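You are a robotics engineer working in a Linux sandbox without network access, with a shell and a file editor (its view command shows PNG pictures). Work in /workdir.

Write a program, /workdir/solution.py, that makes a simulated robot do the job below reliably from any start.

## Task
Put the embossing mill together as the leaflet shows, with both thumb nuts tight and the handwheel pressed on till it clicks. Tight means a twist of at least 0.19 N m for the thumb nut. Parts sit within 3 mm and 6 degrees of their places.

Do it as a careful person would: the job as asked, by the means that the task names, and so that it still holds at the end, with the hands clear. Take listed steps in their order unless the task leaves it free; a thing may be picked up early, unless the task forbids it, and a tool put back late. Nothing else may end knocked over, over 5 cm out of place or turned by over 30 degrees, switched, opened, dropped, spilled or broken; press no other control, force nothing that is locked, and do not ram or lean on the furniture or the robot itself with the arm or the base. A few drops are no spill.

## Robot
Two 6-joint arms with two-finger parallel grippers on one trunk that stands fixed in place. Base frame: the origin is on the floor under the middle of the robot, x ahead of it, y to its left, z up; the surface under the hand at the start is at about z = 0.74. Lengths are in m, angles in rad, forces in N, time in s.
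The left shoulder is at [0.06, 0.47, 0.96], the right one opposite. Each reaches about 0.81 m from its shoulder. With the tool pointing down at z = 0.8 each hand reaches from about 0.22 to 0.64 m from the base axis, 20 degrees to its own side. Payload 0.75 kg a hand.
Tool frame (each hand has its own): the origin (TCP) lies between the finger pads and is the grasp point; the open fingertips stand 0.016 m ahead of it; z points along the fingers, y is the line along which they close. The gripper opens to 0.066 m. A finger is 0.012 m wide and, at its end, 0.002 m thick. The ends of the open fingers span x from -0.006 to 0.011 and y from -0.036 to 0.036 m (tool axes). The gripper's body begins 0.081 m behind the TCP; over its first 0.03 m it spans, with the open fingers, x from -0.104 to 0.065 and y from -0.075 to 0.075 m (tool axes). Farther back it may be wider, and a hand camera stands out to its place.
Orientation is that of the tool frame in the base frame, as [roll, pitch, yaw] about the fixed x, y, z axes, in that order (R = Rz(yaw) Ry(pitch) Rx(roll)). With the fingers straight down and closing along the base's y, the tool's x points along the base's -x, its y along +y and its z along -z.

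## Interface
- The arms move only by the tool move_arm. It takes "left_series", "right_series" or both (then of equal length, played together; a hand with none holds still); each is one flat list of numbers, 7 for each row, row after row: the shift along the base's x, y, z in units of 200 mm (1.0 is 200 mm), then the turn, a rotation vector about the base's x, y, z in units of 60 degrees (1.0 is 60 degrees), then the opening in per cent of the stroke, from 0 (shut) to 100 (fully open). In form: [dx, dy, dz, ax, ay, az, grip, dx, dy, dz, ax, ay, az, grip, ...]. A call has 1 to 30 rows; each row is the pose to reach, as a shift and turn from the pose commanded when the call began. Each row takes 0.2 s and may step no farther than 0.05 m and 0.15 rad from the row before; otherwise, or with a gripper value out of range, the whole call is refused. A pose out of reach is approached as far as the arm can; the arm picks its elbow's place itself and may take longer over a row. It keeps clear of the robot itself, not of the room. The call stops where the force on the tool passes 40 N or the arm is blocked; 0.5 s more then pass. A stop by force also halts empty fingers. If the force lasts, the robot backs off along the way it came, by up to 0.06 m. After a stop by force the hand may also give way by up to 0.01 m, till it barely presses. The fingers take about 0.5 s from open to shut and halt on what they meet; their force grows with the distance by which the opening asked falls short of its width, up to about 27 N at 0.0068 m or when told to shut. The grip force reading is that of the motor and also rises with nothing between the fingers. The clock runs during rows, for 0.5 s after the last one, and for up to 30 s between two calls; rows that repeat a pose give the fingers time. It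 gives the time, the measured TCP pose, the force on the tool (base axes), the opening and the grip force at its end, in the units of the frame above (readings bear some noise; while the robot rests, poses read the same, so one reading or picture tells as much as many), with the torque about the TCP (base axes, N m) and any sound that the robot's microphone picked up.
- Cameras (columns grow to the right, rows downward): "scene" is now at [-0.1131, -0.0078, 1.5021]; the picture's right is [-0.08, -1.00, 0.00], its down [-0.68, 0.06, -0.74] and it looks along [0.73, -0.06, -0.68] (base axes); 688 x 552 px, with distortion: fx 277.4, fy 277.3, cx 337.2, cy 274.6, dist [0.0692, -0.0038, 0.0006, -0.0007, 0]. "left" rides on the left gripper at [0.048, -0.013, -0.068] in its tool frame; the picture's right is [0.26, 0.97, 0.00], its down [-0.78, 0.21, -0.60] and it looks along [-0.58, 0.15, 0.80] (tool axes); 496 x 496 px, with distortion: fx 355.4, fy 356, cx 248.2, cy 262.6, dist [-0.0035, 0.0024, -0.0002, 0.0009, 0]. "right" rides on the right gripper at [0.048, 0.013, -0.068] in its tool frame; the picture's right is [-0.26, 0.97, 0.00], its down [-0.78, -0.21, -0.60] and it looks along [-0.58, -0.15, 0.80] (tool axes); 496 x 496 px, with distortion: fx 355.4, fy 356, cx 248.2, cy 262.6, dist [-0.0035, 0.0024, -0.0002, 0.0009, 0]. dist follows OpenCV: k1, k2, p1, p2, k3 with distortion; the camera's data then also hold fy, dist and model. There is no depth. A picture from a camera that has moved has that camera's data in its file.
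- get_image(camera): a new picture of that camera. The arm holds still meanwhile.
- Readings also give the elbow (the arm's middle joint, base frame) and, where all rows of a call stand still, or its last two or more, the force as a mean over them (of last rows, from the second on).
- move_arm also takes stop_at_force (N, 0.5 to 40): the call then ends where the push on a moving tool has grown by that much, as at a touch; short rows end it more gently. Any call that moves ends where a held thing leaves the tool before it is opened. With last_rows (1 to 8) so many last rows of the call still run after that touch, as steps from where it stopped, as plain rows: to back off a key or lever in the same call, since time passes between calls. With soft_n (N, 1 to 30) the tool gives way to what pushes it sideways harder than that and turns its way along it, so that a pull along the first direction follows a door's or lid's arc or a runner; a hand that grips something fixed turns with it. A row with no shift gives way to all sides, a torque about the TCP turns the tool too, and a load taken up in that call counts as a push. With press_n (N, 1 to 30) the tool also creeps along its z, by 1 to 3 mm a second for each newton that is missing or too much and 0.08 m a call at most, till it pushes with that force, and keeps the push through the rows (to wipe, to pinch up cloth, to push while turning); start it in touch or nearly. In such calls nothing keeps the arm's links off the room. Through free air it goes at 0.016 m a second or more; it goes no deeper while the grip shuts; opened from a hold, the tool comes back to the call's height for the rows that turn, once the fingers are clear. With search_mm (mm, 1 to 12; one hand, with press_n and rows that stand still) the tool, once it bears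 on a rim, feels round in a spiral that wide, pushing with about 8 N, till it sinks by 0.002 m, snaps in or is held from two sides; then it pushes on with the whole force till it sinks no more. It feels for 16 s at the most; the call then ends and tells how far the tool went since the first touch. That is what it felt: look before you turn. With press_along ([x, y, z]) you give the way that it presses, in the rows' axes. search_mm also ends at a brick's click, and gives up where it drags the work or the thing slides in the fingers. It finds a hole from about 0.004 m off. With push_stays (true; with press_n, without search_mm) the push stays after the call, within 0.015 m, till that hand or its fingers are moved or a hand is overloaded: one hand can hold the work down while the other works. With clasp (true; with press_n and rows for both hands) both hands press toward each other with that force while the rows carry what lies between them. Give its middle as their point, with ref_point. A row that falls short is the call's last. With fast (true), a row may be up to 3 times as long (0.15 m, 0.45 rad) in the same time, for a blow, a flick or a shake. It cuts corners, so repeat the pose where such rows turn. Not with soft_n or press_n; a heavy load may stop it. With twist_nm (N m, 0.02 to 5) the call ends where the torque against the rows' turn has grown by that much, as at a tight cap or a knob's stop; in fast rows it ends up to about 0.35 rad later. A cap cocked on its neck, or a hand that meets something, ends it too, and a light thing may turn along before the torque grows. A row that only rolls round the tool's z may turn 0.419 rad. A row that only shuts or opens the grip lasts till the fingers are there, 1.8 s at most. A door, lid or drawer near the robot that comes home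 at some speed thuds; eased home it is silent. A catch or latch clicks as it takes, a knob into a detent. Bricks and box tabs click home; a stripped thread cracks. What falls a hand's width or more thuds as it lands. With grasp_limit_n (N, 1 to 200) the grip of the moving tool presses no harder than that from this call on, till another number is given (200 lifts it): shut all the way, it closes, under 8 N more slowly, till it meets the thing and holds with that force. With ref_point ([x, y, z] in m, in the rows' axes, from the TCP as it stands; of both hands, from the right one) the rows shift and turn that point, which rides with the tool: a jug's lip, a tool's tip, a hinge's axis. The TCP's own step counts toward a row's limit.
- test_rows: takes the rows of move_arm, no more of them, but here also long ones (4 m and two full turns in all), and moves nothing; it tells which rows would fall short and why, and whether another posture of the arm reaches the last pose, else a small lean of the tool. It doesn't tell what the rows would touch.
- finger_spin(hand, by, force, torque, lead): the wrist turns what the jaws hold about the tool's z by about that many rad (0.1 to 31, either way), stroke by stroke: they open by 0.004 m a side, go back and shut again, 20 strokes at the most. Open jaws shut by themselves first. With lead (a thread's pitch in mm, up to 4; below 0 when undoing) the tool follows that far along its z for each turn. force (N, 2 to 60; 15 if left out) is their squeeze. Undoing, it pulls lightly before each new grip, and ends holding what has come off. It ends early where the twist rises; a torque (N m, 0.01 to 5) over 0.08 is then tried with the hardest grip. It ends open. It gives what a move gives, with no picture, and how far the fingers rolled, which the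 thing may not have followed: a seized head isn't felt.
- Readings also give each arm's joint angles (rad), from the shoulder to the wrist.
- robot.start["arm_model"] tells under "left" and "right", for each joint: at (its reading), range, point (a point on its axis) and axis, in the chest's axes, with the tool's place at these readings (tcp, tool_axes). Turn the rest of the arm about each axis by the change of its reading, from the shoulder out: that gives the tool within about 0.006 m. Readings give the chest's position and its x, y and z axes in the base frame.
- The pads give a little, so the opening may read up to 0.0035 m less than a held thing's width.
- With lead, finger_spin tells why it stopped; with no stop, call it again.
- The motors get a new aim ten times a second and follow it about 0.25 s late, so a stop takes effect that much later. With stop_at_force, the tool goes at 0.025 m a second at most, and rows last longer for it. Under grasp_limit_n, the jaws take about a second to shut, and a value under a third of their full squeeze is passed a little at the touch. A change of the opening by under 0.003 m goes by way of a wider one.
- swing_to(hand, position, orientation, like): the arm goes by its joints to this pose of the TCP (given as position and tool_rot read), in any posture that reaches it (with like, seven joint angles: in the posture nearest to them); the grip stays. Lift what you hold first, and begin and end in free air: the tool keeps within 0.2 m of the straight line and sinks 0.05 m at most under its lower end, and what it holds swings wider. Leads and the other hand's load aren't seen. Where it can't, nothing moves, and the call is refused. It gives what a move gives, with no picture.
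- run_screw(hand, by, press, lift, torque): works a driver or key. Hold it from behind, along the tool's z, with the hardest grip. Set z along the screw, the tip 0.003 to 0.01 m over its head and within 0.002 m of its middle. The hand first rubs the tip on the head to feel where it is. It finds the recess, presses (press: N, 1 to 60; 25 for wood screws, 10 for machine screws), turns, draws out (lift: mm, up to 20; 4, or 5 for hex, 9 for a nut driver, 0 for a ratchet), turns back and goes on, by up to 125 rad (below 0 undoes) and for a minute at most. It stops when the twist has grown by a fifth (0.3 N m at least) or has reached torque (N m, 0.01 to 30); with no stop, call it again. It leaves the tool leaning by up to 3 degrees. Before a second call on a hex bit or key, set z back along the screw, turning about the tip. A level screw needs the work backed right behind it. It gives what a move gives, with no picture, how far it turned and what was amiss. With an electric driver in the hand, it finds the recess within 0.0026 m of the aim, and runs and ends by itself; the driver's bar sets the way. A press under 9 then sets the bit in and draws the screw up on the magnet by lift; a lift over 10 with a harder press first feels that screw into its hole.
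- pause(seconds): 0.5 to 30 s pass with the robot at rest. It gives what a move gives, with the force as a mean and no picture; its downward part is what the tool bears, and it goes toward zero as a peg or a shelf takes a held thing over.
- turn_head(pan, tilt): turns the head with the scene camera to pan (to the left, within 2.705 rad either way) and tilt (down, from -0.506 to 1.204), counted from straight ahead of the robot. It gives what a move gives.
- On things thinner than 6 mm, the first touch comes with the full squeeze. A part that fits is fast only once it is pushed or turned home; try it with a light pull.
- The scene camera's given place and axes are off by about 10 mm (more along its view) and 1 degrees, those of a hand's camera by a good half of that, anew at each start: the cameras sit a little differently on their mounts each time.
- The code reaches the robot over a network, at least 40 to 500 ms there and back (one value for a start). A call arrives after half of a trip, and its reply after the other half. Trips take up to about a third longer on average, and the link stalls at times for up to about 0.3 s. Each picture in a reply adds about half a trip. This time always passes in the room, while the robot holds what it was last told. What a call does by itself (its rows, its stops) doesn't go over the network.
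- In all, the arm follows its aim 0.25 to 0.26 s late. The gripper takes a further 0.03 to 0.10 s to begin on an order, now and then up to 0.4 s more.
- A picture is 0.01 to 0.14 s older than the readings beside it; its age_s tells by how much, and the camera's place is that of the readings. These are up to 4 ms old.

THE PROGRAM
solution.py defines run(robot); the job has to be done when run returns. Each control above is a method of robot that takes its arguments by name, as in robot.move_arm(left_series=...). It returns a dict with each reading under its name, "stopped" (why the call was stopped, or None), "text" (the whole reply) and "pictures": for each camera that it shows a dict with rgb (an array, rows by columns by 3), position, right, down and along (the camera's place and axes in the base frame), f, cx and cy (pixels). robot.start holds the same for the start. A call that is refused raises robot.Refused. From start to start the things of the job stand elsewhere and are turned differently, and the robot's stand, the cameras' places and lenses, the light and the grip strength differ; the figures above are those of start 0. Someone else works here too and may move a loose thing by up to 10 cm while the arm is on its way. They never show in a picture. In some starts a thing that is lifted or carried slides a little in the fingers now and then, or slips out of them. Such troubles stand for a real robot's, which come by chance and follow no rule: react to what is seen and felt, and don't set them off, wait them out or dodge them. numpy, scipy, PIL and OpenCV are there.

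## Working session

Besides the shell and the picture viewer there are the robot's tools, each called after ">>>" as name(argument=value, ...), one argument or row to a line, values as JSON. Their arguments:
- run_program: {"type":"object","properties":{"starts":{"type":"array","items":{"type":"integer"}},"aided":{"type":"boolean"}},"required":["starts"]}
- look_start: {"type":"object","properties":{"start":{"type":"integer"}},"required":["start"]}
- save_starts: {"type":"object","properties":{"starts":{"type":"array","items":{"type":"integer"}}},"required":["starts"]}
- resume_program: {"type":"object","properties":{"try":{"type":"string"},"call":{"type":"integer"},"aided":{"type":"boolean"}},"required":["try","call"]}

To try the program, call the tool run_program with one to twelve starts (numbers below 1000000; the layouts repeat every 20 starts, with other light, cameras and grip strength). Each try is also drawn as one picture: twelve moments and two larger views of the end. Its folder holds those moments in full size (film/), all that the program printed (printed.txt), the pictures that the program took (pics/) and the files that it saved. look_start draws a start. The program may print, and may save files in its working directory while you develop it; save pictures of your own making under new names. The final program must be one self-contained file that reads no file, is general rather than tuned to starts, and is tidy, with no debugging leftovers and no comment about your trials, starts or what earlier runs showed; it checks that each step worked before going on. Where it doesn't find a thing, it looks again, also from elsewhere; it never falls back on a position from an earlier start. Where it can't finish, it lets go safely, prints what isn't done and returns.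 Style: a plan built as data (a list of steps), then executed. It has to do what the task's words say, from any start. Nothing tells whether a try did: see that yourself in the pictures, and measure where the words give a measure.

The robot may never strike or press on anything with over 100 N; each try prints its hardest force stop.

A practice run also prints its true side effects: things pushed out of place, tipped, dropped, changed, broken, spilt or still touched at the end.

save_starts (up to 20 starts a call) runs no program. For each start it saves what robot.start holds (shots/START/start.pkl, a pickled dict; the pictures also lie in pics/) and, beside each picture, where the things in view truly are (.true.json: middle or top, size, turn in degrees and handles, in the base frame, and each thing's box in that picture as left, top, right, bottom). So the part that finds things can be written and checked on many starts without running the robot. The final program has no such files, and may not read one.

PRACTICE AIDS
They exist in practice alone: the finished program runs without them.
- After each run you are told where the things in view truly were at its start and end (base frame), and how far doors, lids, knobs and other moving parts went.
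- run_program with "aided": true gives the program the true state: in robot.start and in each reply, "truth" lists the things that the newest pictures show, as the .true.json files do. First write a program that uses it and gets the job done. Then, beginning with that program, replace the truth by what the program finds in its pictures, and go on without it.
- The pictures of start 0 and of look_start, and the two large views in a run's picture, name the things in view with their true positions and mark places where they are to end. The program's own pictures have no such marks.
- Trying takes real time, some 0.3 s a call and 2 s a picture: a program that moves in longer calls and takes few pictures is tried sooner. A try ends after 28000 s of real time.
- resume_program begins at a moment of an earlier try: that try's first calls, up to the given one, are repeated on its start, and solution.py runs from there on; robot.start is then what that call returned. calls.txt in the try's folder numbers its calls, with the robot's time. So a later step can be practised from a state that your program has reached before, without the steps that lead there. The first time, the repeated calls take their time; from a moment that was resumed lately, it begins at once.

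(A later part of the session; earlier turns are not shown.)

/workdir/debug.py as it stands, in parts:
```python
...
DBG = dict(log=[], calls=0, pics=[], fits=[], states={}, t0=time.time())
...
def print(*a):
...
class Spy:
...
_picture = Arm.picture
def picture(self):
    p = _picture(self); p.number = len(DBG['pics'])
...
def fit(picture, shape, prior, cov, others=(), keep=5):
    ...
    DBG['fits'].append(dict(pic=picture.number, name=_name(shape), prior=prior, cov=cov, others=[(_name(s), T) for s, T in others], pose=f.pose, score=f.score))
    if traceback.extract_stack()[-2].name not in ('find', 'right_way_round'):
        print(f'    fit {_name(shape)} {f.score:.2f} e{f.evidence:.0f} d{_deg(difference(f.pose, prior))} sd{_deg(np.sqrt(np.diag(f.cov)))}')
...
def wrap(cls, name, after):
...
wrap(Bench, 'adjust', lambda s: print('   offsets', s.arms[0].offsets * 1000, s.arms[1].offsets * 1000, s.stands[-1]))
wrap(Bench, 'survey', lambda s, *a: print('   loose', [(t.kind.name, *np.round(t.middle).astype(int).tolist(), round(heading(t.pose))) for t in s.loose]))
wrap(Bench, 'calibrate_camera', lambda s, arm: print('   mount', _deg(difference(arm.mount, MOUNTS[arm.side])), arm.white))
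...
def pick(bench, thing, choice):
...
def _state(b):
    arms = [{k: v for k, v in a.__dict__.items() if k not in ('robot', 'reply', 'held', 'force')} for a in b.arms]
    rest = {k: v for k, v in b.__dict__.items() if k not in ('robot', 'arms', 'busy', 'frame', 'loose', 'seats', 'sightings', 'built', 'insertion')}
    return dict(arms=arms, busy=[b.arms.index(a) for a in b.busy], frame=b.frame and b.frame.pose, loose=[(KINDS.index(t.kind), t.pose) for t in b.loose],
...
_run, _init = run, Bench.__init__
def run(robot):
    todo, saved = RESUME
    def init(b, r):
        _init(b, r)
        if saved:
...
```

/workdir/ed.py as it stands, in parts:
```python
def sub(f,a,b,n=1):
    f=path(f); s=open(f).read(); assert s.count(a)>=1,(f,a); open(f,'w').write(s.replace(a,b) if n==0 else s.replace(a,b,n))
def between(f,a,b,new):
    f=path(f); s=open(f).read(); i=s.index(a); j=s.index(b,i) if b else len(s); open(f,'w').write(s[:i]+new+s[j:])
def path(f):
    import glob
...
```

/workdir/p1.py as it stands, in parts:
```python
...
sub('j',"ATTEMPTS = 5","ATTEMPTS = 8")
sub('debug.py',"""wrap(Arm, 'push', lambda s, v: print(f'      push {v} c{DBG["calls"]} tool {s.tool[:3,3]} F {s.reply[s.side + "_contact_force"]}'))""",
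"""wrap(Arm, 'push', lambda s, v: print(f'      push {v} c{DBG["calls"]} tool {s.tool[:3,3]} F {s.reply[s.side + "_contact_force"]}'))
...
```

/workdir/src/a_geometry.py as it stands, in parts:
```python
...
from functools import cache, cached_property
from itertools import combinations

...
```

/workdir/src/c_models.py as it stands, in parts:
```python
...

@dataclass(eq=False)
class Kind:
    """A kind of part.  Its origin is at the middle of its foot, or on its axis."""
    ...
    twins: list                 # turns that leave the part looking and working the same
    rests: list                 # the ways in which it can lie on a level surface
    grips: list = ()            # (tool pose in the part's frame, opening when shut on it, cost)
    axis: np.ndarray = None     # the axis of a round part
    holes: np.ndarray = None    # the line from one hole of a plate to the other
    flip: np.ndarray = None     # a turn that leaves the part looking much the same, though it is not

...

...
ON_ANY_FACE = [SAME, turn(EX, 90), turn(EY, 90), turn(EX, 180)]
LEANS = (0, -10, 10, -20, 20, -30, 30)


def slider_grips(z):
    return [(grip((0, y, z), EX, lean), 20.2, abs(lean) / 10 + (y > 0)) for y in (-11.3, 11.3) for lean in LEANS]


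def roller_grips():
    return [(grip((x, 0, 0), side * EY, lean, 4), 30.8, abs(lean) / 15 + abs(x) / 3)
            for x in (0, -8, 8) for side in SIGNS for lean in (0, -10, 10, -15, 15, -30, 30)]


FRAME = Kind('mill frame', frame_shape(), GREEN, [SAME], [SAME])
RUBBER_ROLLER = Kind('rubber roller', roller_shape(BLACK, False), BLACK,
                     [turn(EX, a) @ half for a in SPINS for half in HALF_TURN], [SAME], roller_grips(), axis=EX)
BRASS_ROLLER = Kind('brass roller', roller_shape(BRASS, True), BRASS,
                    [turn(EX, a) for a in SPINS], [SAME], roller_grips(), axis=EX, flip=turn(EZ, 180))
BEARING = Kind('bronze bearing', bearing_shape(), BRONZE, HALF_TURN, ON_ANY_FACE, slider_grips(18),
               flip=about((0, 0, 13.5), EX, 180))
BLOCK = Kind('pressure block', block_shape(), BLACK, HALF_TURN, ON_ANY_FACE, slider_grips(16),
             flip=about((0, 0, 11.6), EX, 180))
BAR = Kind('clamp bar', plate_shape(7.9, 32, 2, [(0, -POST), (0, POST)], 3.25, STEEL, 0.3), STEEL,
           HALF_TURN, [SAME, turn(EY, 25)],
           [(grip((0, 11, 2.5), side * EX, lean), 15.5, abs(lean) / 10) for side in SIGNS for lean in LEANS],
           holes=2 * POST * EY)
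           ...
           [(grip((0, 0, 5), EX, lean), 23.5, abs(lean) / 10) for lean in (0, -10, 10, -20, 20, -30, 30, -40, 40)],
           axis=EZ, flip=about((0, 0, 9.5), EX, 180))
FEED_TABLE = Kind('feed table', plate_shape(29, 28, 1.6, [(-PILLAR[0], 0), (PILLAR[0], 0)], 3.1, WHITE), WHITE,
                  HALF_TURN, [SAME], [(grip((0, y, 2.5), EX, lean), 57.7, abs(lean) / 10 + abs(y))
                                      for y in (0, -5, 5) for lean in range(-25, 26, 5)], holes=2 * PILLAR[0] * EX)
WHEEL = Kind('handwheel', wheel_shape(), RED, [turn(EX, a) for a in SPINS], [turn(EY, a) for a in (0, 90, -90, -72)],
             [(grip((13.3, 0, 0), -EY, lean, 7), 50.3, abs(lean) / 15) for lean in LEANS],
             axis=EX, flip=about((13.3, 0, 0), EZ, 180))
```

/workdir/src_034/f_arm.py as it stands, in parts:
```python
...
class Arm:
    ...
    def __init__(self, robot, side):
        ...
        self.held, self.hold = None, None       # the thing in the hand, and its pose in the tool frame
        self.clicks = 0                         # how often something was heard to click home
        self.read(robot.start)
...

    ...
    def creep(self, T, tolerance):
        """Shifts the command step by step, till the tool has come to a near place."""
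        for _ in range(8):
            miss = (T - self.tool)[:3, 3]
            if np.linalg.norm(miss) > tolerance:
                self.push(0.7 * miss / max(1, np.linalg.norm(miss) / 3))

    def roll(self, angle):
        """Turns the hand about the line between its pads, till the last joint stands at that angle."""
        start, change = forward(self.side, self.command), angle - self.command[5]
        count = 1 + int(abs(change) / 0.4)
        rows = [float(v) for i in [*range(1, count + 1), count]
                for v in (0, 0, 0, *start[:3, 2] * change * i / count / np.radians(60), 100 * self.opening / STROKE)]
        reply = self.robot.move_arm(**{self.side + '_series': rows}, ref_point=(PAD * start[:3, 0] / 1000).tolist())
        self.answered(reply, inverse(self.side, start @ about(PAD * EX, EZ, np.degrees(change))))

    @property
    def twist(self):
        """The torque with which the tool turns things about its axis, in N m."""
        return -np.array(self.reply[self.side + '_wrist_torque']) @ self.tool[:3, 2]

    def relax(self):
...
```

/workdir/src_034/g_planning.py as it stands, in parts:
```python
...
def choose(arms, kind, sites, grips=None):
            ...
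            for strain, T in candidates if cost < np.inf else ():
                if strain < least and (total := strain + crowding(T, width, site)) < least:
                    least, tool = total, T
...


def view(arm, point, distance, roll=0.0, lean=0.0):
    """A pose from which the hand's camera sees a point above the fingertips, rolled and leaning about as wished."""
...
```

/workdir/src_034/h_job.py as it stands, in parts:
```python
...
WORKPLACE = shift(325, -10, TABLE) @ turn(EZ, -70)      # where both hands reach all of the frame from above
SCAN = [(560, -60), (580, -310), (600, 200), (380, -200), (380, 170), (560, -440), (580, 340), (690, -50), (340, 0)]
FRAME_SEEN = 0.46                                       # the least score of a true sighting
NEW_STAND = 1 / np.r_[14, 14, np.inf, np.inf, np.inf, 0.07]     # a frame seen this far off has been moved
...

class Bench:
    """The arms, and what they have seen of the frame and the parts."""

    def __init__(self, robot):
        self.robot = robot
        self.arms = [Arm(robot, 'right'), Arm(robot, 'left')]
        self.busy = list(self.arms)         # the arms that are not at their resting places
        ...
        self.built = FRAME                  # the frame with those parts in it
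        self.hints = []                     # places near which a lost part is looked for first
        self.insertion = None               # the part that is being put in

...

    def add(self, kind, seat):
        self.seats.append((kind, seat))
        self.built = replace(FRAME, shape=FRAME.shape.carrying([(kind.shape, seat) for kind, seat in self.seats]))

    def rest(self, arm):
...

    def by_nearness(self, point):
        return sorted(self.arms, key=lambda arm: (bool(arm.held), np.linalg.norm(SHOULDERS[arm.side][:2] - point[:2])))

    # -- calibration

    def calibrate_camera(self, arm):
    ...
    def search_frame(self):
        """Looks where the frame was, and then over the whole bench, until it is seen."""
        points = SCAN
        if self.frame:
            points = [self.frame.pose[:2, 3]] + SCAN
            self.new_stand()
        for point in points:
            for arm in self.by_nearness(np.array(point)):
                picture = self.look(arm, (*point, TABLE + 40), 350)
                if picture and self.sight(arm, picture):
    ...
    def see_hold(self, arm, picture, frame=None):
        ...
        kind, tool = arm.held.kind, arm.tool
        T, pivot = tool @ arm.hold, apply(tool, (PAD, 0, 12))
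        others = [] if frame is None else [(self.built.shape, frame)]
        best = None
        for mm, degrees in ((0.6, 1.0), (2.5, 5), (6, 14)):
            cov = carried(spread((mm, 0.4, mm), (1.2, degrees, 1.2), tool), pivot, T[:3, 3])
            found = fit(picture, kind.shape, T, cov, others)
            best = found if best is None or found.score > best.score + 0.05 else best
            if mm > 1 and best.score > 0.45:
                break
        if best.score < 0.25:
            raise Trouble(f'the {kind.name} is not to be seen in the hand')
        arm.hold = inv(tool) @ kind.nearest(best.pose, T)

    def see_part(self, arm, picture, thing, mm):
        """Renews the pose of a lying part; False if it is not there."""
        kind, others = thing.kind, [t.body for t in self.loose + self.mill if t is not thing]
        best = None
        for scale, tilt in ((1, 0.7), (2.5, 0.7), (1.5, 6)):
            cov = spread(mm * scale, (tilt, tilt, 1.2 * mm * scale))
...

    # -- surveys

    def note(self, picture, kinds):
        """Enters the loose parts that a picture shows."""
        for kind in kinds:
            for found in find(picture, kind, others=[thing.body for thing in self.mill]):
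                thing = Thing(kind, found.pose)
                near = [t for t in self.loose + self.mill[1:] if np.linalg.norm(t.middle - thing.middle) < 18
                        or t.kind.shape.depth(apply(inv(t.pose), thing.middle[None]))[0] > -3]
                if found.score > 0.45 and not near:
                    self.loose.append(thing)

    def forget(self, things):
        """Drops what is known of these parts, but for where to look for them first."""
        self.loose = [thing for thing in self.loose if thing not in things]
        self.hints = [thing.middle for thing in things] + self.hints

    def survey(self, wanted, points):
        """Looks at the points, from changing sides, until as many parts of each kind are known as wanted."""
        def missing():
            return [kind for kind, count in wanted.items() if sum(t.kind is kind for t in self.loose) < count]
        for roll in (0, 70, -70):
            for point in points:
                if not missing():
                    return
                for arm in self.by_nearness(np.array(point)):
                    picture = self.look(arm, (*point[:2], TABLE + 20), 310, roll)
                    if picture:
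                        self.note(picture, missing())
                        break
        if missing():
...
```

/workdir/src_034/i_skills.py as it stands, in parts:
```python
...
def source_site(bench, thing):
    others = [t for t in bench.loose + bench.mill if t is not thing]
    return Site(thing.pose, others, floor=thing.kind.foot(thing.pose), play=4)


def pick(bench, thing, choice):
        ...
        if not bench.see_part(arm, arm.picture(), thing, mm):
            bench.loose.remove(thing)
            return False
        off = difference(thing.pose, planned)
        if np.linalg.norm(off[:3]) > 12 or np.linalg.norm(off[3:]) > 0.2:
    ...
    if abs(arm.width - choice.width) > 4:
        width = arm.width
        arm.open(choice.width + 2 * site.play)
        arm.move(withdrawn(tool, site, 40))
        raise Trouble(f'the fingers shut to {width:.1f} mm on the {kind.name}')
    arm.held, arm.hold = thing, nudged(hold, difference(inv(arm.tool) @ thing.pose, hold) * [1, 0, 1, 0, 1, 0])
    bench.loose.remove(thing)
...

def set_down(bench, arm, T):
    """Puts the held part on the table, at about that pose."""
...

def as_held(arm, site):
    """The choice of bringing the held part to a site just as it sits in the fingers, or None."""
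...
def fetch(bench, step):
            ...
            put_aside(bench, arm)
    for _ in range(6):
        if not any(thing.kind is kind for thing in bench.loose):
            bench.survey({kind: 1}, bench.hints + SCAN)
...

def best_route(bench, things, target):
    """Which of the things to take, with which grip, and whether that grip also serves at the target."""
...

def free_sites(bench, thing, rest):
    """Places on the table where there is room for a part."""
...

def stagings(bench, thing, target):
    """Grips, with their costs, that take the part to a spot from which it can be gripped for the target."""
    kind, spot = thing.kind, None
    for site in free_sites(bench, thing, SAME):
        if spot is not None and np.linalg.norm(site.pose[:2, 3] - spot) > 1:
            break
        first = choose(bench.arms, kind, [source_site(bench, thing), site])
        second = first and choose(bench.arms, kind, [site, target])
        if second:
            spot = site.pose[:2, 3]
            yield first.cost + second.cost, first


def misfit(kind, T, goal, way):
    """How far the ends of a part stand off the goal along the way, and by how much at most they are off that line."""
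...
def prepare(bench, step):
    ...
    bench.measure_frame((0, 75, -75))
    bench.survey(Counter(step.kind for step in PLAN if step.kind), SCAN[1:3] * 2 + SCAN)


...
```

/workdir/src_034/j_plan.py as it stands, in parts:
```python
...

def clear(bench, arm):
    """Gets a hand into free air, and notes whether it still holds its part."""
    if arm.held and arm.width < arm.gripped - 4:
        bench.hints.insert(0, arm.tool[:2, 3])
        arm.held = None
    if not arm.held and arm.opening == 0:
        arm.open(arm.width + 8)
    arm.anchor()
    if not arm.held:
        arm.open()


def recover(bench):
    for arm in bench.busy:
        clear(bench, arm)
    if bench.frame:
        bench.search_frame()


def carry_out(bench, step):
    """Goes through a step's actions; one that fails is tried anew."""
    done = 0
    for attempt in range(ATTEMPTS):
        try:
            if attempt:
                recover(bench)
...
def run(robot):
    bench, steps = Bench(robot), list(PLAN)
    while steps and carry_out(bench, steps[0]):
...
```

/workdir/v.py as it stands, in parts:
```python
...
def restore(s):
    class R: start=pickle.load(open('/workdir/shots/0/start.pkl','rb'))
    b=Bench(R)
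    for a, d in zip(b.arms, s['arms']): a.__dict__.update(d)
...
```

```bash
cd /workdir && python3 - <<'E'
from ed import *
# ---- models
sub('c','''    grips: list = ()            # (tool pose in the part's frame, opening when shut on it, cost)
''','''    grips: list = ()            # (tool pose in the part's frame, opening when shut on it, cost)
    turning: list = ()          # further grips, for turning a part over that has fallen
    steady: float = 18.0        # let go at this tilt, it still tips back into its rest
''')
sub('c','''    rests: list                 # the ways in which it can lie on a level surface
''','''    rests: list                 # the ways in which it can lie on a level surface, the handiest first
''')
between('c','def slider_grips','def roller_grips','''def slider_grips(z):
    return [(grip((0, y, z), EX, lean), 20.2, abs(lean) / 10 + (y > 0)) for y in (-11.3, 11.3) for lean in LEANS]


def slider_turning(height):
    return [(grip(side * point + (height / 2 + 4 * np.cos(np.radians(lean))) * EZ, closing, side * lean), width, 3)
            for point, closing, width in ((-9 * EY, EX, 20.2), (5.5 * EX, EY, 29.6))
            for side in SIGNS for lean in (*SLANTS, 180)]


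def nut_turning():
    return [(grip((0, 0, 9.5 - 2 * (lean > 90)), EX, side * lean, 3 * np.sin(np.radians(lean))), 23.5, 3)
            for side in SIGNS for lean in SLANTS]


''')
sub('c','''LEANS = (0, -10, 10, -20, 20, -30, 30)
''','''LEANS = (0, -10, 10, -20, 20, -30, 30)
SLANTS = (35, 45, 55, 70, 90, 110, 125, 135, 145)
''')
sub('c','''slider_grips(18),
               flip''','''slider_grips(18),
               slider_turning(27), flip''')
sub('c','''slider_grips(16),
             flip''','''slider_grips(16),
             slider_turning(23.2), flip''')
sub('c','''[(grip((0, 11, 2.5), side * EX, lean), 15.5, abs(lean) / 10) for side in SIGNS for lean in LEANS],''',
'''[(grip((0, y, 2.5), side * EX, lean), 15.5, abs(lean) / 10 + abs(y - 11) / 2)
            for y in (11, 2, 20) for side in SIGNS for lean in LEANS],''')
sub('c','''           axis=EZ, flip=about((0, 0, 9.5)''','''           nut_turning(), axis=EZ, flip=about((0, 0, 9.5)''')
sub('c','''             axis=EX, flip=about((13.3, 0, 0)''','''             [(grip((13.3, 0, 0), side * EY, way * lean, 2.5), 50.3, 3)
              for side in SIGNS for way in SIGNS for lean in (40, 45, 60, 75, 90)],
             steady=8, axis=EX, flip=about((13.3, 0, 0)''')
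# ---- arm / choose
sub('f','''        self.clicks = 0 ''','''        self.mishaps = []                       # the tool's poses at which something went wrong
        self.clicks = 0 ''')
sub('f','''    def picture(self):''','''    def misgiving(self, T):
        """What it costs that a pose is much like one that has led to trouble."""
        return sum(8 * np.exp(-np.sum((difference(T, U) / np.repeat((8, 0.3), 3)) ** 2)) for U in self.mishaps)

    def picture(self):''')
sub('g','(total := strain + crowding(T, width, site))','(total := strain + arm.misgiving(T) + crowding(T, width, site))')
sub('g','''def view(arm''','''def laying(kind, grip):
    """The handiest rest into which a part so gripped can be laid, and the part's turn from which it tips into it."""
    ways = []
    for number, rest in enumerate(kind.rests):
        T = min((rest @ twin for twin in kind.twins), key=lambda T: (T @ grip)[2, 2])
        along = (T @ grip)[:3, 2]
        tilt = max(0, angle(along, -EZ) - STEEPEST)
        ways.append((max(tilt, kind.steady), number, turn(unit(np.cross(along, -EZ)), tilt) @ T))
    return min(ways, key=lambda way: way[:2])[1:]


def view(arm''')
sub('g','''@dataclass(eq=False)
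class Thing''','''STEEPEST = 38.0     # how far the hand can lean with its fingertips on the table, in degrees


@dataclass(eq=False)
class Thing''')
# ---- bench
sub('h','''SCAN = [(560, -60), (580, -310), (600, 200), (380, -200), (380, 170), (560, -440), (580, 340), (690, -50), (340, 0)]
''','''AHEAD, BESIDE = (560, -60), [(580, -310), (600, 200)]   # the first looks: at the middle of the bench, and to its sides
GRID = [(x, y) for x in (300, 470, 640) for y in range(-430, 430, 170)]
ROLLS = (0, 70, -70)
''')
sub('h','''    def __init__(self, robot):
        self.robot = robot
''','''    def __init__(self, robot, parts):
        self.robot, self.due = robot, Counter(parts)    # how many parts of each kind have yet to be put in
''')
sub('h','''        self.hints = []                     # places near which a lost part is looked for first
''','''        self.hints, self.sweeps = [], 0     # places near which parts went astray; how often the bench was searched
''')
sub('h','''        self.seats.append((kind, seat))
''','''        self.seats.append((kind, seat))
        self.due[kind] -= 1
''')
sub('h','''    # -- calibration
''','''    def glance(self, point, distance, roll=0.0):
        """A picture of a point by whichever hand can take one, or None."""
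        pictures = (self.look(arm, point, distance + more, roll)
                    for arm in self.by_nearness(point) for more in (0, 40, 90))
        return next(filter(None, pictures), None)

    # -- calibration
''')
sub('h','''        points = SCAN
        if self.frame:
            points = [self.frame.pose[:2, 3]] + SCAN
            self.new_stand()
        for point in points:
''','''        first = self.frame.pose[:2, 3] if self.frame else AHEAD
        if self.frame:
            self.new_stand()
        for point in [first] + around(first):
''')
sub('h','''class Bench:''','''def around(point):
    """Points to look at all over the bench, the nearest first."""
    return sorted(GRID, key=lambda other: np.linalg.norm(np.subtract(other, point[:2])))


class Bench:''')
between('h','''        T, pivot = tool @ arm.hold''','''    def see_part''','''        others = [] if frame is None else [(self.built.shape, frame)]
        pivot, best = np.array([PAD, 0, 12]), None
        for swing, mm, degrees in ((0, 0.6, 1), (0, 2.5, 5), (0, 6, 14), *[(a, 4, 12) for a in (30, -30, 60, -60)]):
            T = tool @ about(pivot, EY, swing) @ arm.hold
            cov = carried(spread((mm, 0.4, mm), (1.2, degrees, 1.2), tool), apply(tool, pivot), T[:3, 3])
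            found = fit(picture, kind.shape, T, cov, others)
            best = found if best is None or found.score > best.score + 0.05 else best
            if mm > 1 and best.score > 0.48:
                break
        if best.score < 0.35:
            raise Trouble(f'the {kind.name} is not to be seen in the hand')
        arm.hold = inv(tool) @ kind.nearest(best.pose, tool @ arm.hold)

''')
sub('h','''        kind, others = thing.kind, [t.body for t in self.loose + self.mill if t is not thing]
        best = None
''','''        kind, others, best = thing.kind, [t.body for t in self.besides(thing)], None
''')
sub('h','''    def add(self, kind, seat):''','''    def besides(self, thing=None):
        return [other for other in self.loose + self.mill if other is not thing]

    def add(self, kind, seat):''')
between('h','''    # -- surveys''','''    def forget''','''    # -- surveys

    def examine(self, thing):
        """Looks at a part from three sides, and tries all the ways in which it may lie; False if it is not there."""
        kind, middle = thing.kind, thing.middle
        pictures = [picture for roll in (0, 90, -90) if (picture := self.glance(middle, 230, roll))]
        guesses = [shift(*middle) @ way @ shift(*-kind.middle) for way in kind.lying]
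        found = fit_all(pictures, kind, guesses, [other.body for other in self.besides(thing)])
        thing.pose = found.pose
        return found.score > 0.46

    def is_new(self, thing):
        return not any(other.kind is thing.kind and np.linalg.norm(other.middle - thing.middle) < 18
                       or other.kind.shape.depth(apply(inv(other.pose), thing.middle[None]))[0] > -2
                       for other in self.besides(self.frame))

    def note(self, picture, kind):
        """Enters the parts of a kind that a picture shows; once one has gone astray, they may lie any way."""
        for found in find(picture, kind, 5 if self.hints else 0.8, [thing.body for thing in self.besides()]):
            thing = Thing(kind, found.pose)
            whole = picture.inside(picture.project(apply(found.pose, np.concatenate(kind.body)))).all()
            plain = not self.hints and found.score > 0.45 and found.pose[2, 2] > 0.99
            if whole and self.lacks(kind) and self.is_new(thing):
                if plain or self.examine(thing) and self.is_new(thing):
                    self.loose.append(thing)

    def lacks(self, kind):
        return sum(thing.kind is kind for thing in self.loose) < self.due[kind]

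''')
between('h','''    def survey(self''',None,'''    def survey(self, kinds, points):
        """Looks at the points from three sides, and then over the whole bench, till all parts of the kinds are known."""
        views = [(point, roll) for roll in ROLLS for point in points]
        for point, roll in views + [(point, ROLLS[self.sweeps % 3]) for point in around(points[0])]:
            if not any(map(self.lacks, kinds)):
                return
            if picture := self.glance(np.r_[point[:2], TABLE + 20], 310, roll):
                for kind in filter(self.lacks, kinds):
                    self.note(picture, kind)
        self.sweeps += 1


''')
# ---- skills
sub('i','''    others = [t for t in bench.loose + bench.mill if t is not thing]
    return Site(thing.pose, others, floor=thing.kind.foot(thing.pose), play=4)
''','''    return Site(thing.pose, bench.besides(thing), floor=thing.kind.foot(thing.pose), play=4)


def table_site(bench, thing, spot, lying=SAME):
    """A site on the table, at which the part may face any way."""
    yaws = [inv(lying) @ turn(EZ, yaw) @ lying for yaw in range(0, 360, 30)]
    return Site(shift(*spot, TABLE - thing.kind.foot(lying)) @ lying, bench.besides(thing), play=4, twins=yaws)


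def free_spots(bench, thing):
    """Places on the table where there is room for a part, and where nothing has gone wrong."""
    mishaps = [T[:3, 3] for arm in bench.arms for T in arm.mishaps]
    for spot in STAGES:
        site = table_site(bench, thing, spot)
        if (all(np.linalg.norm(point - site.pose[:3, 3]) > 35 for point in mishaps)
                and all(gap(thing.kind.shape, site.pose @ yaw, site.things) >= 10 for yaw in site.twins[::2])):
            yield spot
''')
sub('i','''            bench.loose.remove(thing)
            return False
''','''            bench.forget([thing])
            return False
''')
sub('i','''        width = arm.width
        arm.open(choice.width + 2 * site.play)
        arm.move(withdrawn(tool, site, 40))
        raise Trouble(f'the fingers shut to {width:.1f} mm on the {kind.name}')
''','''        bench.forget([thing])
        raise Trouble(f'the fingers shut to {arm.width:.1f} mm on the {kind.name}')
''')
between('i','def set_down(','def as_held','''def put_aside(bench, arm, near=None):
    """Sets the held part down on a free spot, as nearly upright as the hand can lay it."""
    thing, kind, grip = arm.held, arm.held.kind, inv(arm.hold)
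    near = arm.tool if near is None else near
    spots = sorted(free_spots(bench, thing), key=lambda spot: np.linalg.norm(spot - near[:2, 3]))
    sites = (replace(table_site(bench, thing, spot, laying(kind, grip)[1]), floor=TABLE - 20) for spot in spots)
    choice = next(filter(None, (choose([arm], kind, [site], [(grip, arm.width, 0)]) for site in sites)), None)
    if choice is None:
        raise Trouble(f'there is no room to set the {kind.name} down')
    tool = shift(z=TABLE - arm.lowest(choice.tools[0], arm.width)) @ choice.tools[0]
    bench.use(arm)
    arm.travel(shift(z=25) @ tool)
    arm.settle(shift(z=8) @ tool, 1.0, tries=3)
    arm.move(shift(z=-4) @ tool, stride=3, free=False)
    lying = kind.nearest(arm.tool @ arm.hold, turn(EZ, heading(arm.tool @ arm.hold)))
    thing.pose = shift(z=TABLE - kind.foot(lying)) @ lying
    bench.loose.append(thing)
    let_go(arm, 6, -tool[:3, 2], 35)
    if angle(lying[:3, 2], EZ) > 6:
        bench.forget([thing])


''')
between('i','''    for _ in range(6):
        if not any(thing.kind is kind''','def best_route','''    for _ in range(8):
        bench.survey([kind], bench.hints[:2] or BESIDE)
        things = [thing for thing in bench.loose if thing.kind is kind]
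        if not things:
            raise Trouble(f'the {kind.name} is not to be seen')
        route = best_route(bench, things, target_site(bench, step))
        if route is None:
            bench.forget(things)
            bring_frame(bench, step)
            raise Trouble(f'no grip gets the {kind.name} from where it lies to its place')
        thing, choice, direct = route
        if pick(bench, thing, choice):
            if direct:
                return choice
            put_aside(bench, choice.arm, choice.tools[1])
    raise Trouble(f'the {kind.name} could not be picked up')


''')
between('i','def free_sites','def misfit','''def stagings(bench, thing, target):
    """Grips, with their costs, that take the part to a handier spot, and turn it upright or part of the way there."""
    kind, source = thing.kind, source_site(bench, thing)
    grips = [grip for grip in (*kind.grips, *kind.turning) if choose(bench.arms, kind, [source], [grip])]
    for spot in islice(free_spots(bench, thing), 4):
        onward = choose(bench.arms, kind, [table_site(bench, thing, spot), target])
        for grip in grips if onward else ():
            number, lying = laying(kind, grip[0])
            if choice := choose(bench.arms, kind, [source, table_site(bench, thing, spot, lying)], [grip]):
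                yield choice.cost + onward.cost + 3 * DETOUR * number, choice


''')
sub('a','from itertools import combinations','from itertools import combinations, islice')
sub('i','''    bench.survey(Counter(step.kind for step in PLAN if step.kind), SCAN[1:3] * 2 + SCAN)
''','''    bench.survey(list(bench.due), BESIDE)
    if missing := [kind.name for kind in bench.due if bench.lacks(kind)]:
        raise Trouble('not to be seen: ' + ', '.join(missing))
''')
# ---- plan
between('j','def clear','def carry_out','''def clear(bench, arm):
    """Gets a hand into free air, and notes whether it still holds its part."""
    if arm.held and arm.width < arm.gripped - 4:
        bench.hints.insert(0, arm.tool[:2, 3])
        arm.held = None
    if not arm.held and arm.opening == 0:
        arm.open(arm.width + 8)
    arm.anchor()
    if not arm.held:
        arm.open()


def recover(bench, afresh):
    """Frees the arms and looks at the frame again; to begin afresh, a held part is put down and looked at anew."""
    for arm in list(bench.busy):
        arm.mishaps.append(arm.tool)
        clear(bench, arm)
        if afresh and (thing := arm.held):
            put_aside(bench, arm)
            bench.forget([thing])
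    if bench.frame:
        bench.search_frame()


''')
sub('j','recover(bench)\n            while','recover(bench, afresh=attempt % 2 == 0)\n            while')
sub('j','Bench(robot), list(PLAN)','Bench(robot, [step.kind for step in PLAN if step.kind]), list(PLAN)')
sub('debug.py',"'sightings', 'built', 'insertion')","'sightings', 'built', 'insertion', 'due')")
sub('debug.py',"    def init(b, r):\n        _init(b, r)","    def init(b, r, parts):\n        _init(b, r, parts)")
sub('debug.py',"('find', 'right_way_round')","('find', 'right_way_round', 'fit_all')")
sub('debug.py',"wrap(Bench, 'survey', lambda s, *a: print('   loose', [(t.kind.name, *np.round(t.middle).astype(int).tolist(), round(heading(t.pose))) for t in s.loose]))",
"""_survey, _examine = Bench.survey, Bench.examine
def survey(s, kinds, *a):
    c = DBG['calls']; _survey(s, kinds, *a)
    if DBG['calls'] > c: print('   loose', DBG['calls'] - c, 'calls', [(t.kind.name, *np.round(t.middle).astype(int).tolist(), round(heading(t.pose))) for t in s.loose if t.kind in kinds])
def examine(s, t):
    r = _examine(s, t); print(f'   examine {t.kind.name} {r} at {t.middle} up {t.pose[2, :3]}'); return r
Bench.survey, Bench.examine = survey, examine
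_fit_all = fit_all
def fit_all(*a):
    f = _fit_all(*a); print(f'   fit_all {f.score:.2f}'); return f""")
sub('v.py','b=Bench(R)','b=Bench(R,[s.kind for s in PLAN if s.kind])')
E
grep -n "SCAN\|set_down\|free_sites" src/*.py; sed -n '/def forget/,/def survey/p' src/h_job.py
```

```text
    def forget(self, things):
        """Drops what is known of these parts, but for where to look for them first."""
        self.loose = [thing for thing in self.loose if thing not in things]
        self.hints = [thing.middle for thing in things] + self.hints

    def survey(self, kinds, points):
```

```bash
cd /workdir && python3 - <<'E'
from ed import *
sub('i','''            bench.forget([thing])
            return False
''','''            bench.forget([thing])
            arm.mishaps.append(choice.tools[0])
            return False
''')
E
cat > t16.py <<'E'
from v import *
D=dbg('030_start6'); rng=np.random.default_rng(int(sys.argv[2]))
for si in map(int,sys.argv[1].split(',')):
    step=PLAN[si]; kind=step.kind
    for ri,rest in enumerate(kind.rests):
        res=[]; t0=time.time()
        for trial in range(int(sys.argv[3])):
            b=restore(D['states'][si]); b.loose=[t for t in b.loose if t.kind is not kind]
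            while True:
                xy=rng.uniform((420,-430),(690,-150 if kind not in (RUBBER_ROLLER,BRASS_ROLLER,FEED_TABLE) else 300))
                T=turn(EZ,rng.uniform(0,360))@rest; T=shift(*xy,748-kind.foot(T))@T
                if gap(kind.shape,T,b.besides())>6: break
            th=Thing(kind,T); b.loose.append(th); txt=f'({xy[0]:.0f},{xy[1]:.0f})'
            for n in range(5):
                r=best_route(b,[th],target_site(b,step))
                if r is None: txt+='NONE'; break
                _,c,direct=r
                txt+=c.arm.side[0]+f'{c.cost:.0f}'
                if direct: txt+='*'; break
                num,ly=laying(kind,c.grip); U=c.tools[1]@inv(c.grip)
                tilt=min(angle((R@tw)[2,:3],U[2,:3]) for R in [kind.rests[num]] for tw in kind.twins)
                R=min((kind.rests[num]@tw for tw in kind.twins),key=lambda R:angle(R[2,:3],U[2,:3]))
                up=U[:3,:3]@R[2,:3]; fix=turn(unit(np.cross(up,EZ)),angle(up,EZ))
                V=pose(axes=fix[:3,:3]@U[:3,:3]); th.pose=shift(*U[:2,3],TABLE-kind.foot(V))@V
                txt+=f'>{num}/{tilt:.0f}@{U[1,3]:.0f} '
            res.append(txt)
        print(step.title,ri,f'{(time.time()-t0)/len(res):.1f}s','|'.join(res),flush=True)
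E
export OMP_NUM_THREADS=1 OPENBLAS_NUM_THREADS=1; timeout 550 python3 t16.py 3,7,2,5 0 6 > o1.txt 2>&1 & timeout 550 python3 t16.py 10,14,11,8,12 0 6 > o2.txt 2>&1; wait; cat o1.txt o2.txt
```

```text
bearing far from the handwheel 0 0.1s (424,-202)r1*|(651,-421)r3*|(467,-188)r1*|(454,-242)r1*|(586,-323)r1*|(606,-321)r1*
bearing far from the handwheel 1 1.0s (551,-181)r6>0/17@-230 r1*|(517,-270)r3>1/0@-230 r5>0/17@-230 r1*|(580,-335)r3>1/0@-230 r5>0/17@-230 r1*|(443,-197)r12>0/17@-230 r1*|(485,-185)r5>0/17@-230 r1*|(577,-346)r6>0/17@-230 r1*
bearing far from the handwheel 2 1.0s (474,-166)r3>2/0@-230 r5>0/17@-230 r1*|(448,-254)r5>0/17@-230 r1*|(539,-163)r7>0/17@-230 r1*|(532,-224)r6>0/17@-230 r1*|(672,-398)NONE|(670,-159)r8>2/0@-230 r3>2/0@-230 r5>0/17@-230 r1*
bearing far from the handwheel 3 1.8s (653,-155)r9>1/7@-230 r5>0/17@-230 r1*|(460,-158)r5>2/17@-230 r5>0/17@-230 r1*|(637,-171)r6>1/17@-230 r5>0/17@-230 r1*|(431,-225)r5>1/17@-230 r5>0/17@-230 r1*|(428,-229)r5>1/17@-230 r5>0/17@-230 r1*|(438,-194)r5>1/17@-230 r5>0/17@-230 r1*
pressure block by the handwheel 0 0.8s (513,-310)r5*|(572,-358)r5*|(498,-266)r5*|(531,-201)r5*|(679,-327)r13>0/0@-230 r5*|(580,-192)r5*
pressure block by the handwheel 1 1.3s (530,-175)r5>0/17@-230 r5*|(642,-314)r11>0/17@-230 r5*|(423,-328)r5>0/17@-230 r5*|(596,-353)r8>0/17@-230 r5*|(675,-394)r10>0/17@-230 r5*|(436,-323)r5>0/17@-230 r5*
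pressure block by the handwheel 2 1.6s (552,-157)r5>0/17@-230 r5*|(503,-354)r5>0/17@-230 r5*|(689,-342)r10>2/0@-230 r5>0/17@-230 r5*|(679,-171)NONE|(652,-361)r4>2/0@-230 r5>0/17@-230 r5*|(527,-175)r3>2/0@-230 r5>0/17@-230 r5*
pressure block by the handwheel 3 2.5s (576,-376)r5>1/17@-230 r5>0/17@-230 r5*|(561,-405)r5>1/17@-230 r5>0/17@-230 r5*|(574,-428)r5>2/17@-300 r4>2/0@-230 r3>2/0@-230 r5>0/17@-230 r5*|(471,-242)r6>1/17@-230 r5>0/17@-230 r5*|(440,-290)r6>1/17@-230 r5>0/17@-230 r5*|(468,-321)r5>1/17@-230 r5>0/17@-230 r5*
rubber roller 0 2.6s (656,-85)r13>0/0@-230 r0*|(440,-379)r0*|(591,-68)r4>0/0@-230 r0*|(544,-60)r1*|(638,-73)r7>0/0@-230 r0*|(597,237)NONE
brass roller 0 0.7s (688,140)l12>0/0@190 l0*|(611,146)l2*|(518,-125)r0*|(450,-133)r0*|(621,192)l0*|(610,169)l2*
thumb nut far from the handwheel 0 1.3s (592,-354)r2*|(424,-202)r2*|(584,-226)r3*|(672,-202)r6>0/0@-230 r3*|(651,-421)r9*|(467,-188)r2*
thumb nut far from the handwheel 1 2.9s (501,-312)r3>1/0@-230 r5>0/17@-230 r3*|(454,-242)r8>0/17@-230 r3*|(586,-323)r3>1/0@-230 r5>0/17@-230 r3*|(685,-238)r6>0/17@-230 r3*|(606,-321)r3>1/0@-230 r5>0/17@-230 r3*|(615,-283)r6>0/17@-230 r3*
thumb nut far from the handwheel 2 3.7s (551,-181)r6>1/17@-230 r6>0/17@-230 r3*|(517,-270)r6>1/17@-230 r5>0/17@-230 r3*|(580,-335)r6>1/17@-230 r5>0/17@-230 r3*|(443,-197)r6>1/17@-230 r5>0/17@-230 r3*|(485,-185)r6>1/17@-230 r5>0/17@-230 r3*|(511,-388)r6>1/17@-230 r5>0/17@-230 r3*
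thumb nut far from the handwheel 3 2.0s (529,-374)r3>0/0@-230 r3*|(577,-346)r4*|(474,-166)r2>0/0@-230 r3*|(448,-254)r4*|(539,-163)r6*|(535,-256)r4>0/0@-230 r3*
handwheel 0 1.3s (676,-301)r2*|(554,-282)r1*|(532,-224)r1*|(672,-398)r2*|(670,-159)r7>0/2@-230 r1*|(653,-155)r4>0/0@-230 r2*
handwheel 1 3.0s (460,-158)r7>0/7@-230 r1*|(642,-296)r7>0/7@-230 r1*|(637,-171)r7>0/7@-230 r1*|(566,-306)r7>0/7@-230 r1*|(431,-225)r7>0/7@-230 r1*|(428,-229)r7>0/7@-230 r1*
handwheel 2 2.2s (625,-286)r6>0/7@-230 r1*|(438,-194)r6>0/7@-230 r1*|(513,-310)r6>0/7@-230 r1*|(572,-358)r6>0/7@-230 r1*|(660,-367)r6>0/7@-230 r1*|(498,-266)r6>0/7@-230 r1*
handwheel 3 2.0s (639,-273)r5*|(531,-201)r6>0/7@-230 r1*|(679,-327)r10>0/7@-230 r1*|(580,-192)r5*|(530,-175)r6*|(642,-314)r5*
thumb nut by the handwheel 0 1.2s (423,-328)r1*|(596,-353)r0*|(675,-394)r3>0/0@-230 r1*|(436,-323)r0*|(552,-157)r3*|(503,-354)r0*
thumb nut by the handwheel 1 2.1s (658,-287)r7>0/17@-230 r1*|(689,-342)r5>1/0@-230 r11>0/17@-230 r1*|(658,-203)r5>0/17@-230 r1*|(679,-171)r12>0/17@-230 r1*|(652,-361)r4>1/0@-230 r5>0/17@-230 r1*|(601,-230)r4>1/0@-230 r5>0/17@-230 r1*
thumb nut by the handwheel 2 3.1s (527,-175)r6>1/17@-230 r6>0/17@-230 r1*|(576,-376)r6>1/17@-230 r5>0/17@-230 r1*|(561,-405)r6>1/17@-230 r5>0/17@-230 r1*|(574,-428)r6>1/17@-230 r5>0/17@-230 r1*|(684,-265)r6>1/17@-230 r5>0/17@-230 r1*|(471,-242)r6>1/17@-230 r5>0/17@-230 r1*
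thumb nut by the handwheel 3 1.8s (576,-261)r4>0/0@-230 r1*|(440,-290)r2*|(468,-321)r2>0/0@-230 r1*|(656,-298)r5>0/17@-230 r1*|(627,-174)r7>0/17@-230 r1*|(440,-410)r2*
clamp bar far from the handwheel 0 1.2s (591,-291)r3*|(602,-341)r3*|(544,-288)r3*|(445,-268)r3*|(638,-293)r13*|(469,-160)r3*
clamp bar far from the handwheel 1 2.3s (550,-202)NONE|(597,-174)NONE|(534,-184)NONE|(611,-209)NONE|(507,-207)NONE|(518,-313)NONE
feed table by the studs 0 3.5s (450,-133)NONE|(621,192)l5*|(610,169)NONE|(648,-120)NONE|(683,-62)NONE|(667,-82)NONE
```

```bash
cd /workdir && python3 - <<'E'
from ed import *
sub('i','''    """A site on the table, at which the part may face any way."""
    yaws = [inv(lying) @ turn(EZ, yaw) @ lying for yaw in range(0, 360, 30)]
''','''    """A site on the table.  The part may face any way, but its top must not point away from the arm."""
    outward = unit(spot - SHOULDERS[bench.by_nearness(np.array(spot))[0].side][:2])
    yaws = [inv(lying) @ T for yaw in range(0, 360, 30) if (T := turn(EZ, yaw) @ lying)[:2, 2] @ outward < 0.35]
''')
sub('i','''    for spot in islice(free_spots(bench, thing), 4):
''','''    for rank, spot in enumerate(free_spots(bench, thing)):
''')
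sub('i','yield choice.cost + onward.cost + 3 * DETOUR * number, choice','yield choice.cost + onward.cost + 3 * DETOUR * number + 2 * (rank // 2), choice')
sub('a','from itertools import combinations, islice','from itertools import combinations')
sub('c','for lean in (*SLANTS, 180)]','for lean in (0, 20, *SLANTS, 160, 180)]')
sub('c','''            for y in (11, 2, 20) for side in SIGNS for lean in LEANS],
           holes''','''            for y in (11, 2, 20) for side in SIGNS for lean in LEANS],
           [(grip((0, 0, 5), EX, lean), 15.5, 5) for lean in (*LEANS, 40, -40)], holes''')
sub('c','''for lean in range(-25, 26, 5)], holes=2 * PILLAR[0] * EX)''','''for lean in range(-25, 26, 5)],
                  [(grip((0, 0, 4), closing, lean), width, 5) for closing, width in ((EX, 57.7), (EY, 55.7))
                   for lean in (*LEANS, 40, -40)], holes=2 * PILLAR[0] * EX)''')
sub('h','''    def by_nearness(self, point):
        return sorted(self.arms, key=lambda arm: (bool(arm.held), np.linalg.norm(SHOULDERS[arm.side][:2] - point[:2])))
''','''    def by_nearness(self, point):
        return sorted(self.arms, key=lambda arm: np.linalg.norm(SHOULDERS[arm.side][:2] - point[:2]))
''')
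sub('i','bench.by_nearness(np.array(spot))','bench.by_nearness(spot)')
sub('h','''            for arm in self.by_nearness(np.array(point)):
                picture = self.look(arm, (*point, TABLE + 40), 350)''','''            for arm in sorted(self.by_nearness(point), key=lambda arm: bool(arm.held)):
                picture = self.look(arm, (*point, TABLE + 40), 350)''')
E
export OMP_NUM_THREADS=1 OPENBLAS_NUM_THREADS=1; timeout 550 python3 t16.py 4,6,2,5,13 1 8 > o1.txt 2>&1 & timeout 550 python3 t16.py 10,14,9,8,12 1 8 > o2.txt 2>&1; wait; cat o1.txt o2.txt
```

```text
bearing by the handwheel 0 0.4s (558,-164)r2*|(676,-343)r7*|(643,-315)r4>0/0@-230 r1*|(427,-219)r1*|(509,-209)r1*|(542,-392)r1*|(496,-294)r1*|(559,-398)r1*
bearing by the handwheel 1 1.9s (431,-282)r5>0/17@-230 r1*|(437,-250)r3>1/0@-230 r5>0/17@-230 r1*|(580,-357)r11>0/17@-230 r1*|(460,-201)r5>0/17@-230 r1*|(472,-407)r10>0/17@-230 r1*|(653,-185)NONE|(614,-196)r4>1/0@-230 r5>0/17@-230 r1*|(478,-251)r3>1/0@-230 r5>0/17@-230 r1*
bearing by the handwheel 2 2.0s (662,-312)r4>2/0@-230 r5>0/17@-230 r1*|(427,-241)r5>0/17@-230 r1*|(643,-182)r6>0/17@-230 r1*|(486,-215)r3>2/0@-230 r5>0/17@-230 r1*|(644,-412)r4>2/0@-230 r5>0/17@-230 r1*|(464,-325)r5>0/17@-230 r1*|(422,-357)r7>0/17@-230 r1*|(449,-253)r5>0/17@-230 r1*
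bearing by the handwheel 3 3.0s (512,-278)r6>1/17@-230 r5>0/17@-230 r1*|(689,-362)r14>1/17@-230 r5>0/17@-230 r1*|(440,-358)r6>1/17@-230 r5>0/17@-230 r1*|(578,-195)r6>1/17@-230 r5>0/17@-230 r1*|(450,-373)r6>1/17@-230 r5>0/17@-230 r1*|(552,-370)r5>1/17@-230 r5>0/17@-230 r1*|(681,-318)r11>1/17@-230 r5>0/17@-230 r1*|(647,-321)r10>1/17@-230 r5>0/17@-230 r1*
pressure block far from the handwheel 0 1.6s (503,-319)r4*|(474,-153)r4*|(517,-250)r4*|(523,-289)r4*|(553,-158)r5*|(664,-425)r6*|(690,-357)r6*|(518,-217)r4*
pressure block far from the handwheel 1 3.4s (541,-326)r7>0/17@-230 r4*|(454,-368)r5>0/17@-230 r4*|(525,-208)r5>0/17@-230 r4*|(498,-211)r3>1/0@-230 r5>0/17@-230 r4*|(440,-160)r3>1/0@-230 r5>0/17@-230 r4*|(429,-378)r8>0/17@-230 r4*|(574,-386)r5>0/17@-230 r4*|(462,-287)r5>0/17@-230 r4*
pressure block far from the handwheel 2 3.7s (432,-381)r5>0/17@-230 r4*|(648,-167)r6>2/0@-230 r5>0/17@-230 r4*|(452,-329)r6>0/17@-230 r4*|(582,-357)r6>0/17@-230 r4*|(498,-403)r5>0/17@-230 r4*|(524,-424)r3>2/0@-230 r5>0/17@-230 r4*|(478,-314)r9>0/17@-230 r4*|(659,-341)r5>2/0@-230 r5>0/17@-230 r4*
pressure block far from the handwheel 3 5.6s (456,-322)r6>1/17@-230 r5>0/17@-230 r4*|(451,-300)r5>1/17@-230 r5>0/17@-230 r4*|(426,-412)r5>1/17@-230 r5>0/17@-230 r4*|(594,-165)r10>1/17@-230 r5>0/17@-230 r4*|(495,-276)r5>1/17@-230 r5>0/17@-230 r4*|(435,-322)r5>1/17@-230 r5>0/17@-230 r4*|(587,-360)r9>1/17@-230 r5>0/17@-230 r4*|(438,-415)r5>1/17@-230 r5>0/17@-230 r4*
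rubber roller 0 2.5s (493,-9)r2*|(561,-80)r4*|(666,-54)NONE|(588,-66)r4>0/0@-230 r0*|(463,-107)r0*|(591,-152)r1*|(475,-172)r0*|(549,37)l5>0/0@190 l0*
brass roller 0 1.0s (687,-134)NONE|(640,-89)r6*|(479,-195)r0*|(528,-174)r-0*|(445,-277)r-0*|(616,204)l1*|(604,-109)r2*|(490,-144)r0*
feed table by the dowels 0 2.1s (463,-228)r2*|(548,154)l4*|(572,205)l4*|(448,-143)r2*|(570,-11)r12>0/0@-230 r2*|(613,-24)NONE|(668,195)l10>0/0@190 l3*|(465,238)l3*
thumb nut far from the handwheel 0 1.8s (558,-164)r5*|(676,-343)r3>0/0@-230 r3*|(643,-315)r1>0/0@-230 r3*|(427,-219)r2*|(509,-209)r2*|(542,-392)r2*|(475,-357)r2*|(496,-294)r2*
thumb nut far from the handwheel 1 3.5s (680,-227)r7>0/17@-230 r3*|(495,-385)r8>0/17@-230 r3*|(559,-398)r6>0/17@-230 r3*|(630,-258)r4>1/0@-230 r5>0/17@-230 r3*|(431,-282)r6>0/17@-230 r3*|(437,-250)r5>0/17@-230 r3*|(580,-357)r4>1/0@-230 r5>0/17@-230 r3*|(558,-287)r5>0/17@-230 r3*
thumb nut far from the handwheel 2 5.4s (460,-201)r6>1/17@-230 r5>0/17@-230 r3*|(472,-407)r6>1/17@-230 r5>0/17@-230 r3*|(653,-185)r6>1/17@-230 r5>0/17@-230 r3*|(494,-428)r6>1/17@-230 r5>0/17@-230 r3*|(614,-196)r6>1/17@-230 r5>0/17@-230 r3*|(478,-251)r6>1/17@-230 r5>0/17@-230 r3*|(680,-388)r9>1/17@-230 r5>0/17@-230 r3*|(662,-312)r6>1/17@-230 r5>0/17@-230 r3*
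thumb nut far from the handwheel 3 1.9s (427,-241)r4*|(643,-182)r4*|(486,-215)r3>0/0@-230 r3*|(644,-412)r4>0/0@-230 r3*|(464,-325)r4*|(422,-357)r6*|(449,-253)r4*|(616,-247)r4*
handwheel 0 1.2s (654,-253)r2*|(512,-278)r1*|(689,-362)r2*|(440,-358)r1*|(608,-394)r1*|(534,-244)r1*|(578,-195)r1*|(519,-304)r1*
handwheel 1 4.6s (450,-373)r7>0/7@-230 r1*|(505,-342)r7>0/7@-230 r1*|(682,-213)r8>0/7@-230 r1*|(625,-263)r7>0/7@-230 r1*|(606,-290)r7>0/7@-230 r1*|(552,-370)r7>0/7@-230 r1*|(557,-210)r7>0/7@-230 r1*|(628,-283)r7>0/7@-230 r1*
handwheel 2 2.9s (681,-318)r6>0/7@-230 r1*|(649,-395)r6>0/7@-230 r1*|(471,-320)r6>0/7@-230 r1*|(647,-321)r6>0/7@-230 r1*|(589,-236)r6>0/7@-230 r1*|(503,-319)r6>0/7@-230 r1*|(474,-153)r6>0/7@-230 r1*|(517,-250)r6>0/7@-230 r1*
handwheel 3 2.3s (523,-289)r6*|(553,-158)r5*|(622,-306)r4*|(664,-425)r7*|(690,-357)r5*|(584,-204)r7>0/7@-230 r1*|(518,-217)r6*|(541,-326)r5>0/7@-230 r1*
clamp bar by the handwheel 0 1.9s (454,-368)r3*|(525,-208)r3*|(498,-211)r3*|(440,-160)r3*|(629,-282)r8*|(429,-378)r3*|(574,-386)r3*|(462,-287)r3*
clamp bar by the handwheel 1 2.6s (432,-381)r7>0/0@-230 r3*|(565,-304)NONE|(648,-167)NONE|(452,-329)r7>0/0@-230 r3*|(582,-357)r7>0/0@-230 r3*|(498,-403)r7>0/0@-230 r3*|(596,-260)NONE|(536,-238)NONE
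clamp bar far from the handwheel 0 2.3s (524,-424)r3*|(478,-314)r3*|(456,-322)r3*|(451,-300)r3*|(591,-257)r3*|(638,-210)r11*|(601,-236)r6*|(426,-412)r3*
clamp bar far from the handwheel 1 4.1s (594,-165)r9>0/0@-230 r3*|(495,-276)r11>0/0@-230 r3*|(555,-311)r9>0/0@-230 r3*|(435,-322)NONE|(587,-360)r7>0/0@-230 r3*|(438,-415)r7>0/0@-230 r3*|(457,-155)r7>0/0@-230 r3*|(519,-414)r7>0/0@-230 r3*
feed table by the studs 0 6.5s (433,-380)NONE|(493,-9)l9>0/0@190 l4*|(492,-223)NONE|(644,-300)NONE|(473,-252)NONE|(561,-80)NONE|(478,138)l3*|(666,-54)NONE
```

```bash
cd /workdir && cat > e22.py <<'E'

_pick0, _carry0, _dropped = pick, carry_out, Counter()
def pick(bench, thing, choice):
    ok = _pick0(bench, thing, choice)
    rng, kind, arm = np.random.default_rng(int(thing.pose[0, 3] * 1000)), thing.kind, choice.arm
    if ok and not _dropped[kind] and rng.random() < {NUT: 0.7, BEARING: 0.6, BLOCK: 0.6, WHEEL: 0.9}.get(kind, 0.2):
        _dropped[kind] += 1
        a, b = arm.tool, arm.raised(choice.tools[-1])
        for degrees in rng.permutation([-50, 50]).tolist() + [-35, 35, 0] if kind in (BEARING, BLOCK) else [0]:
            A, B = (arm.raised(T @ turn(EY, degrees)) for T in (a, b))
            if arm.strain(A) < np.inf: break
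        arm.follow([arm.solve(A)])
        cmds = arm.commands([arm.solve(B if arm.strain(B) < np.inf else b)], 28.0)[:22]
        k = int(rng.uniform(0, 0.6) * (len(cmds) - 1)); cmds = [arm.command] + (cmds[:k + 3] if k else [arm.command] * 2)
        rows = np.array(arm.rows(cmds)).reshape(-1, 7); rows[k:, 6] = 100 * min(arm.width + 8, STROKE) / STROKE
        arm.answered(bench.robot.move_arm(**{arm.side + '_series': rows.ravel().tolist()}), cmds[-1])
        arm.send([arm.command])
        raise Trouble('INJECTED drop')
    return ok
def carry_out(bench, step):
    if not _carry0(bench, step):
        print('FAILED', step.title); withdraw(bench)
        return PLAN.index(step) > 9
    return True
Step.__eq__ = lambda a, b: a is b
def experiment(bench, step):
    for action in PRESS_ON: action(bench, step)
E
python3 mk.py 0-14 e22.py && sed -i 's/^PLAN\[14\].actions=(experiment,)$//' solution.py
```

```text
(no output)
```

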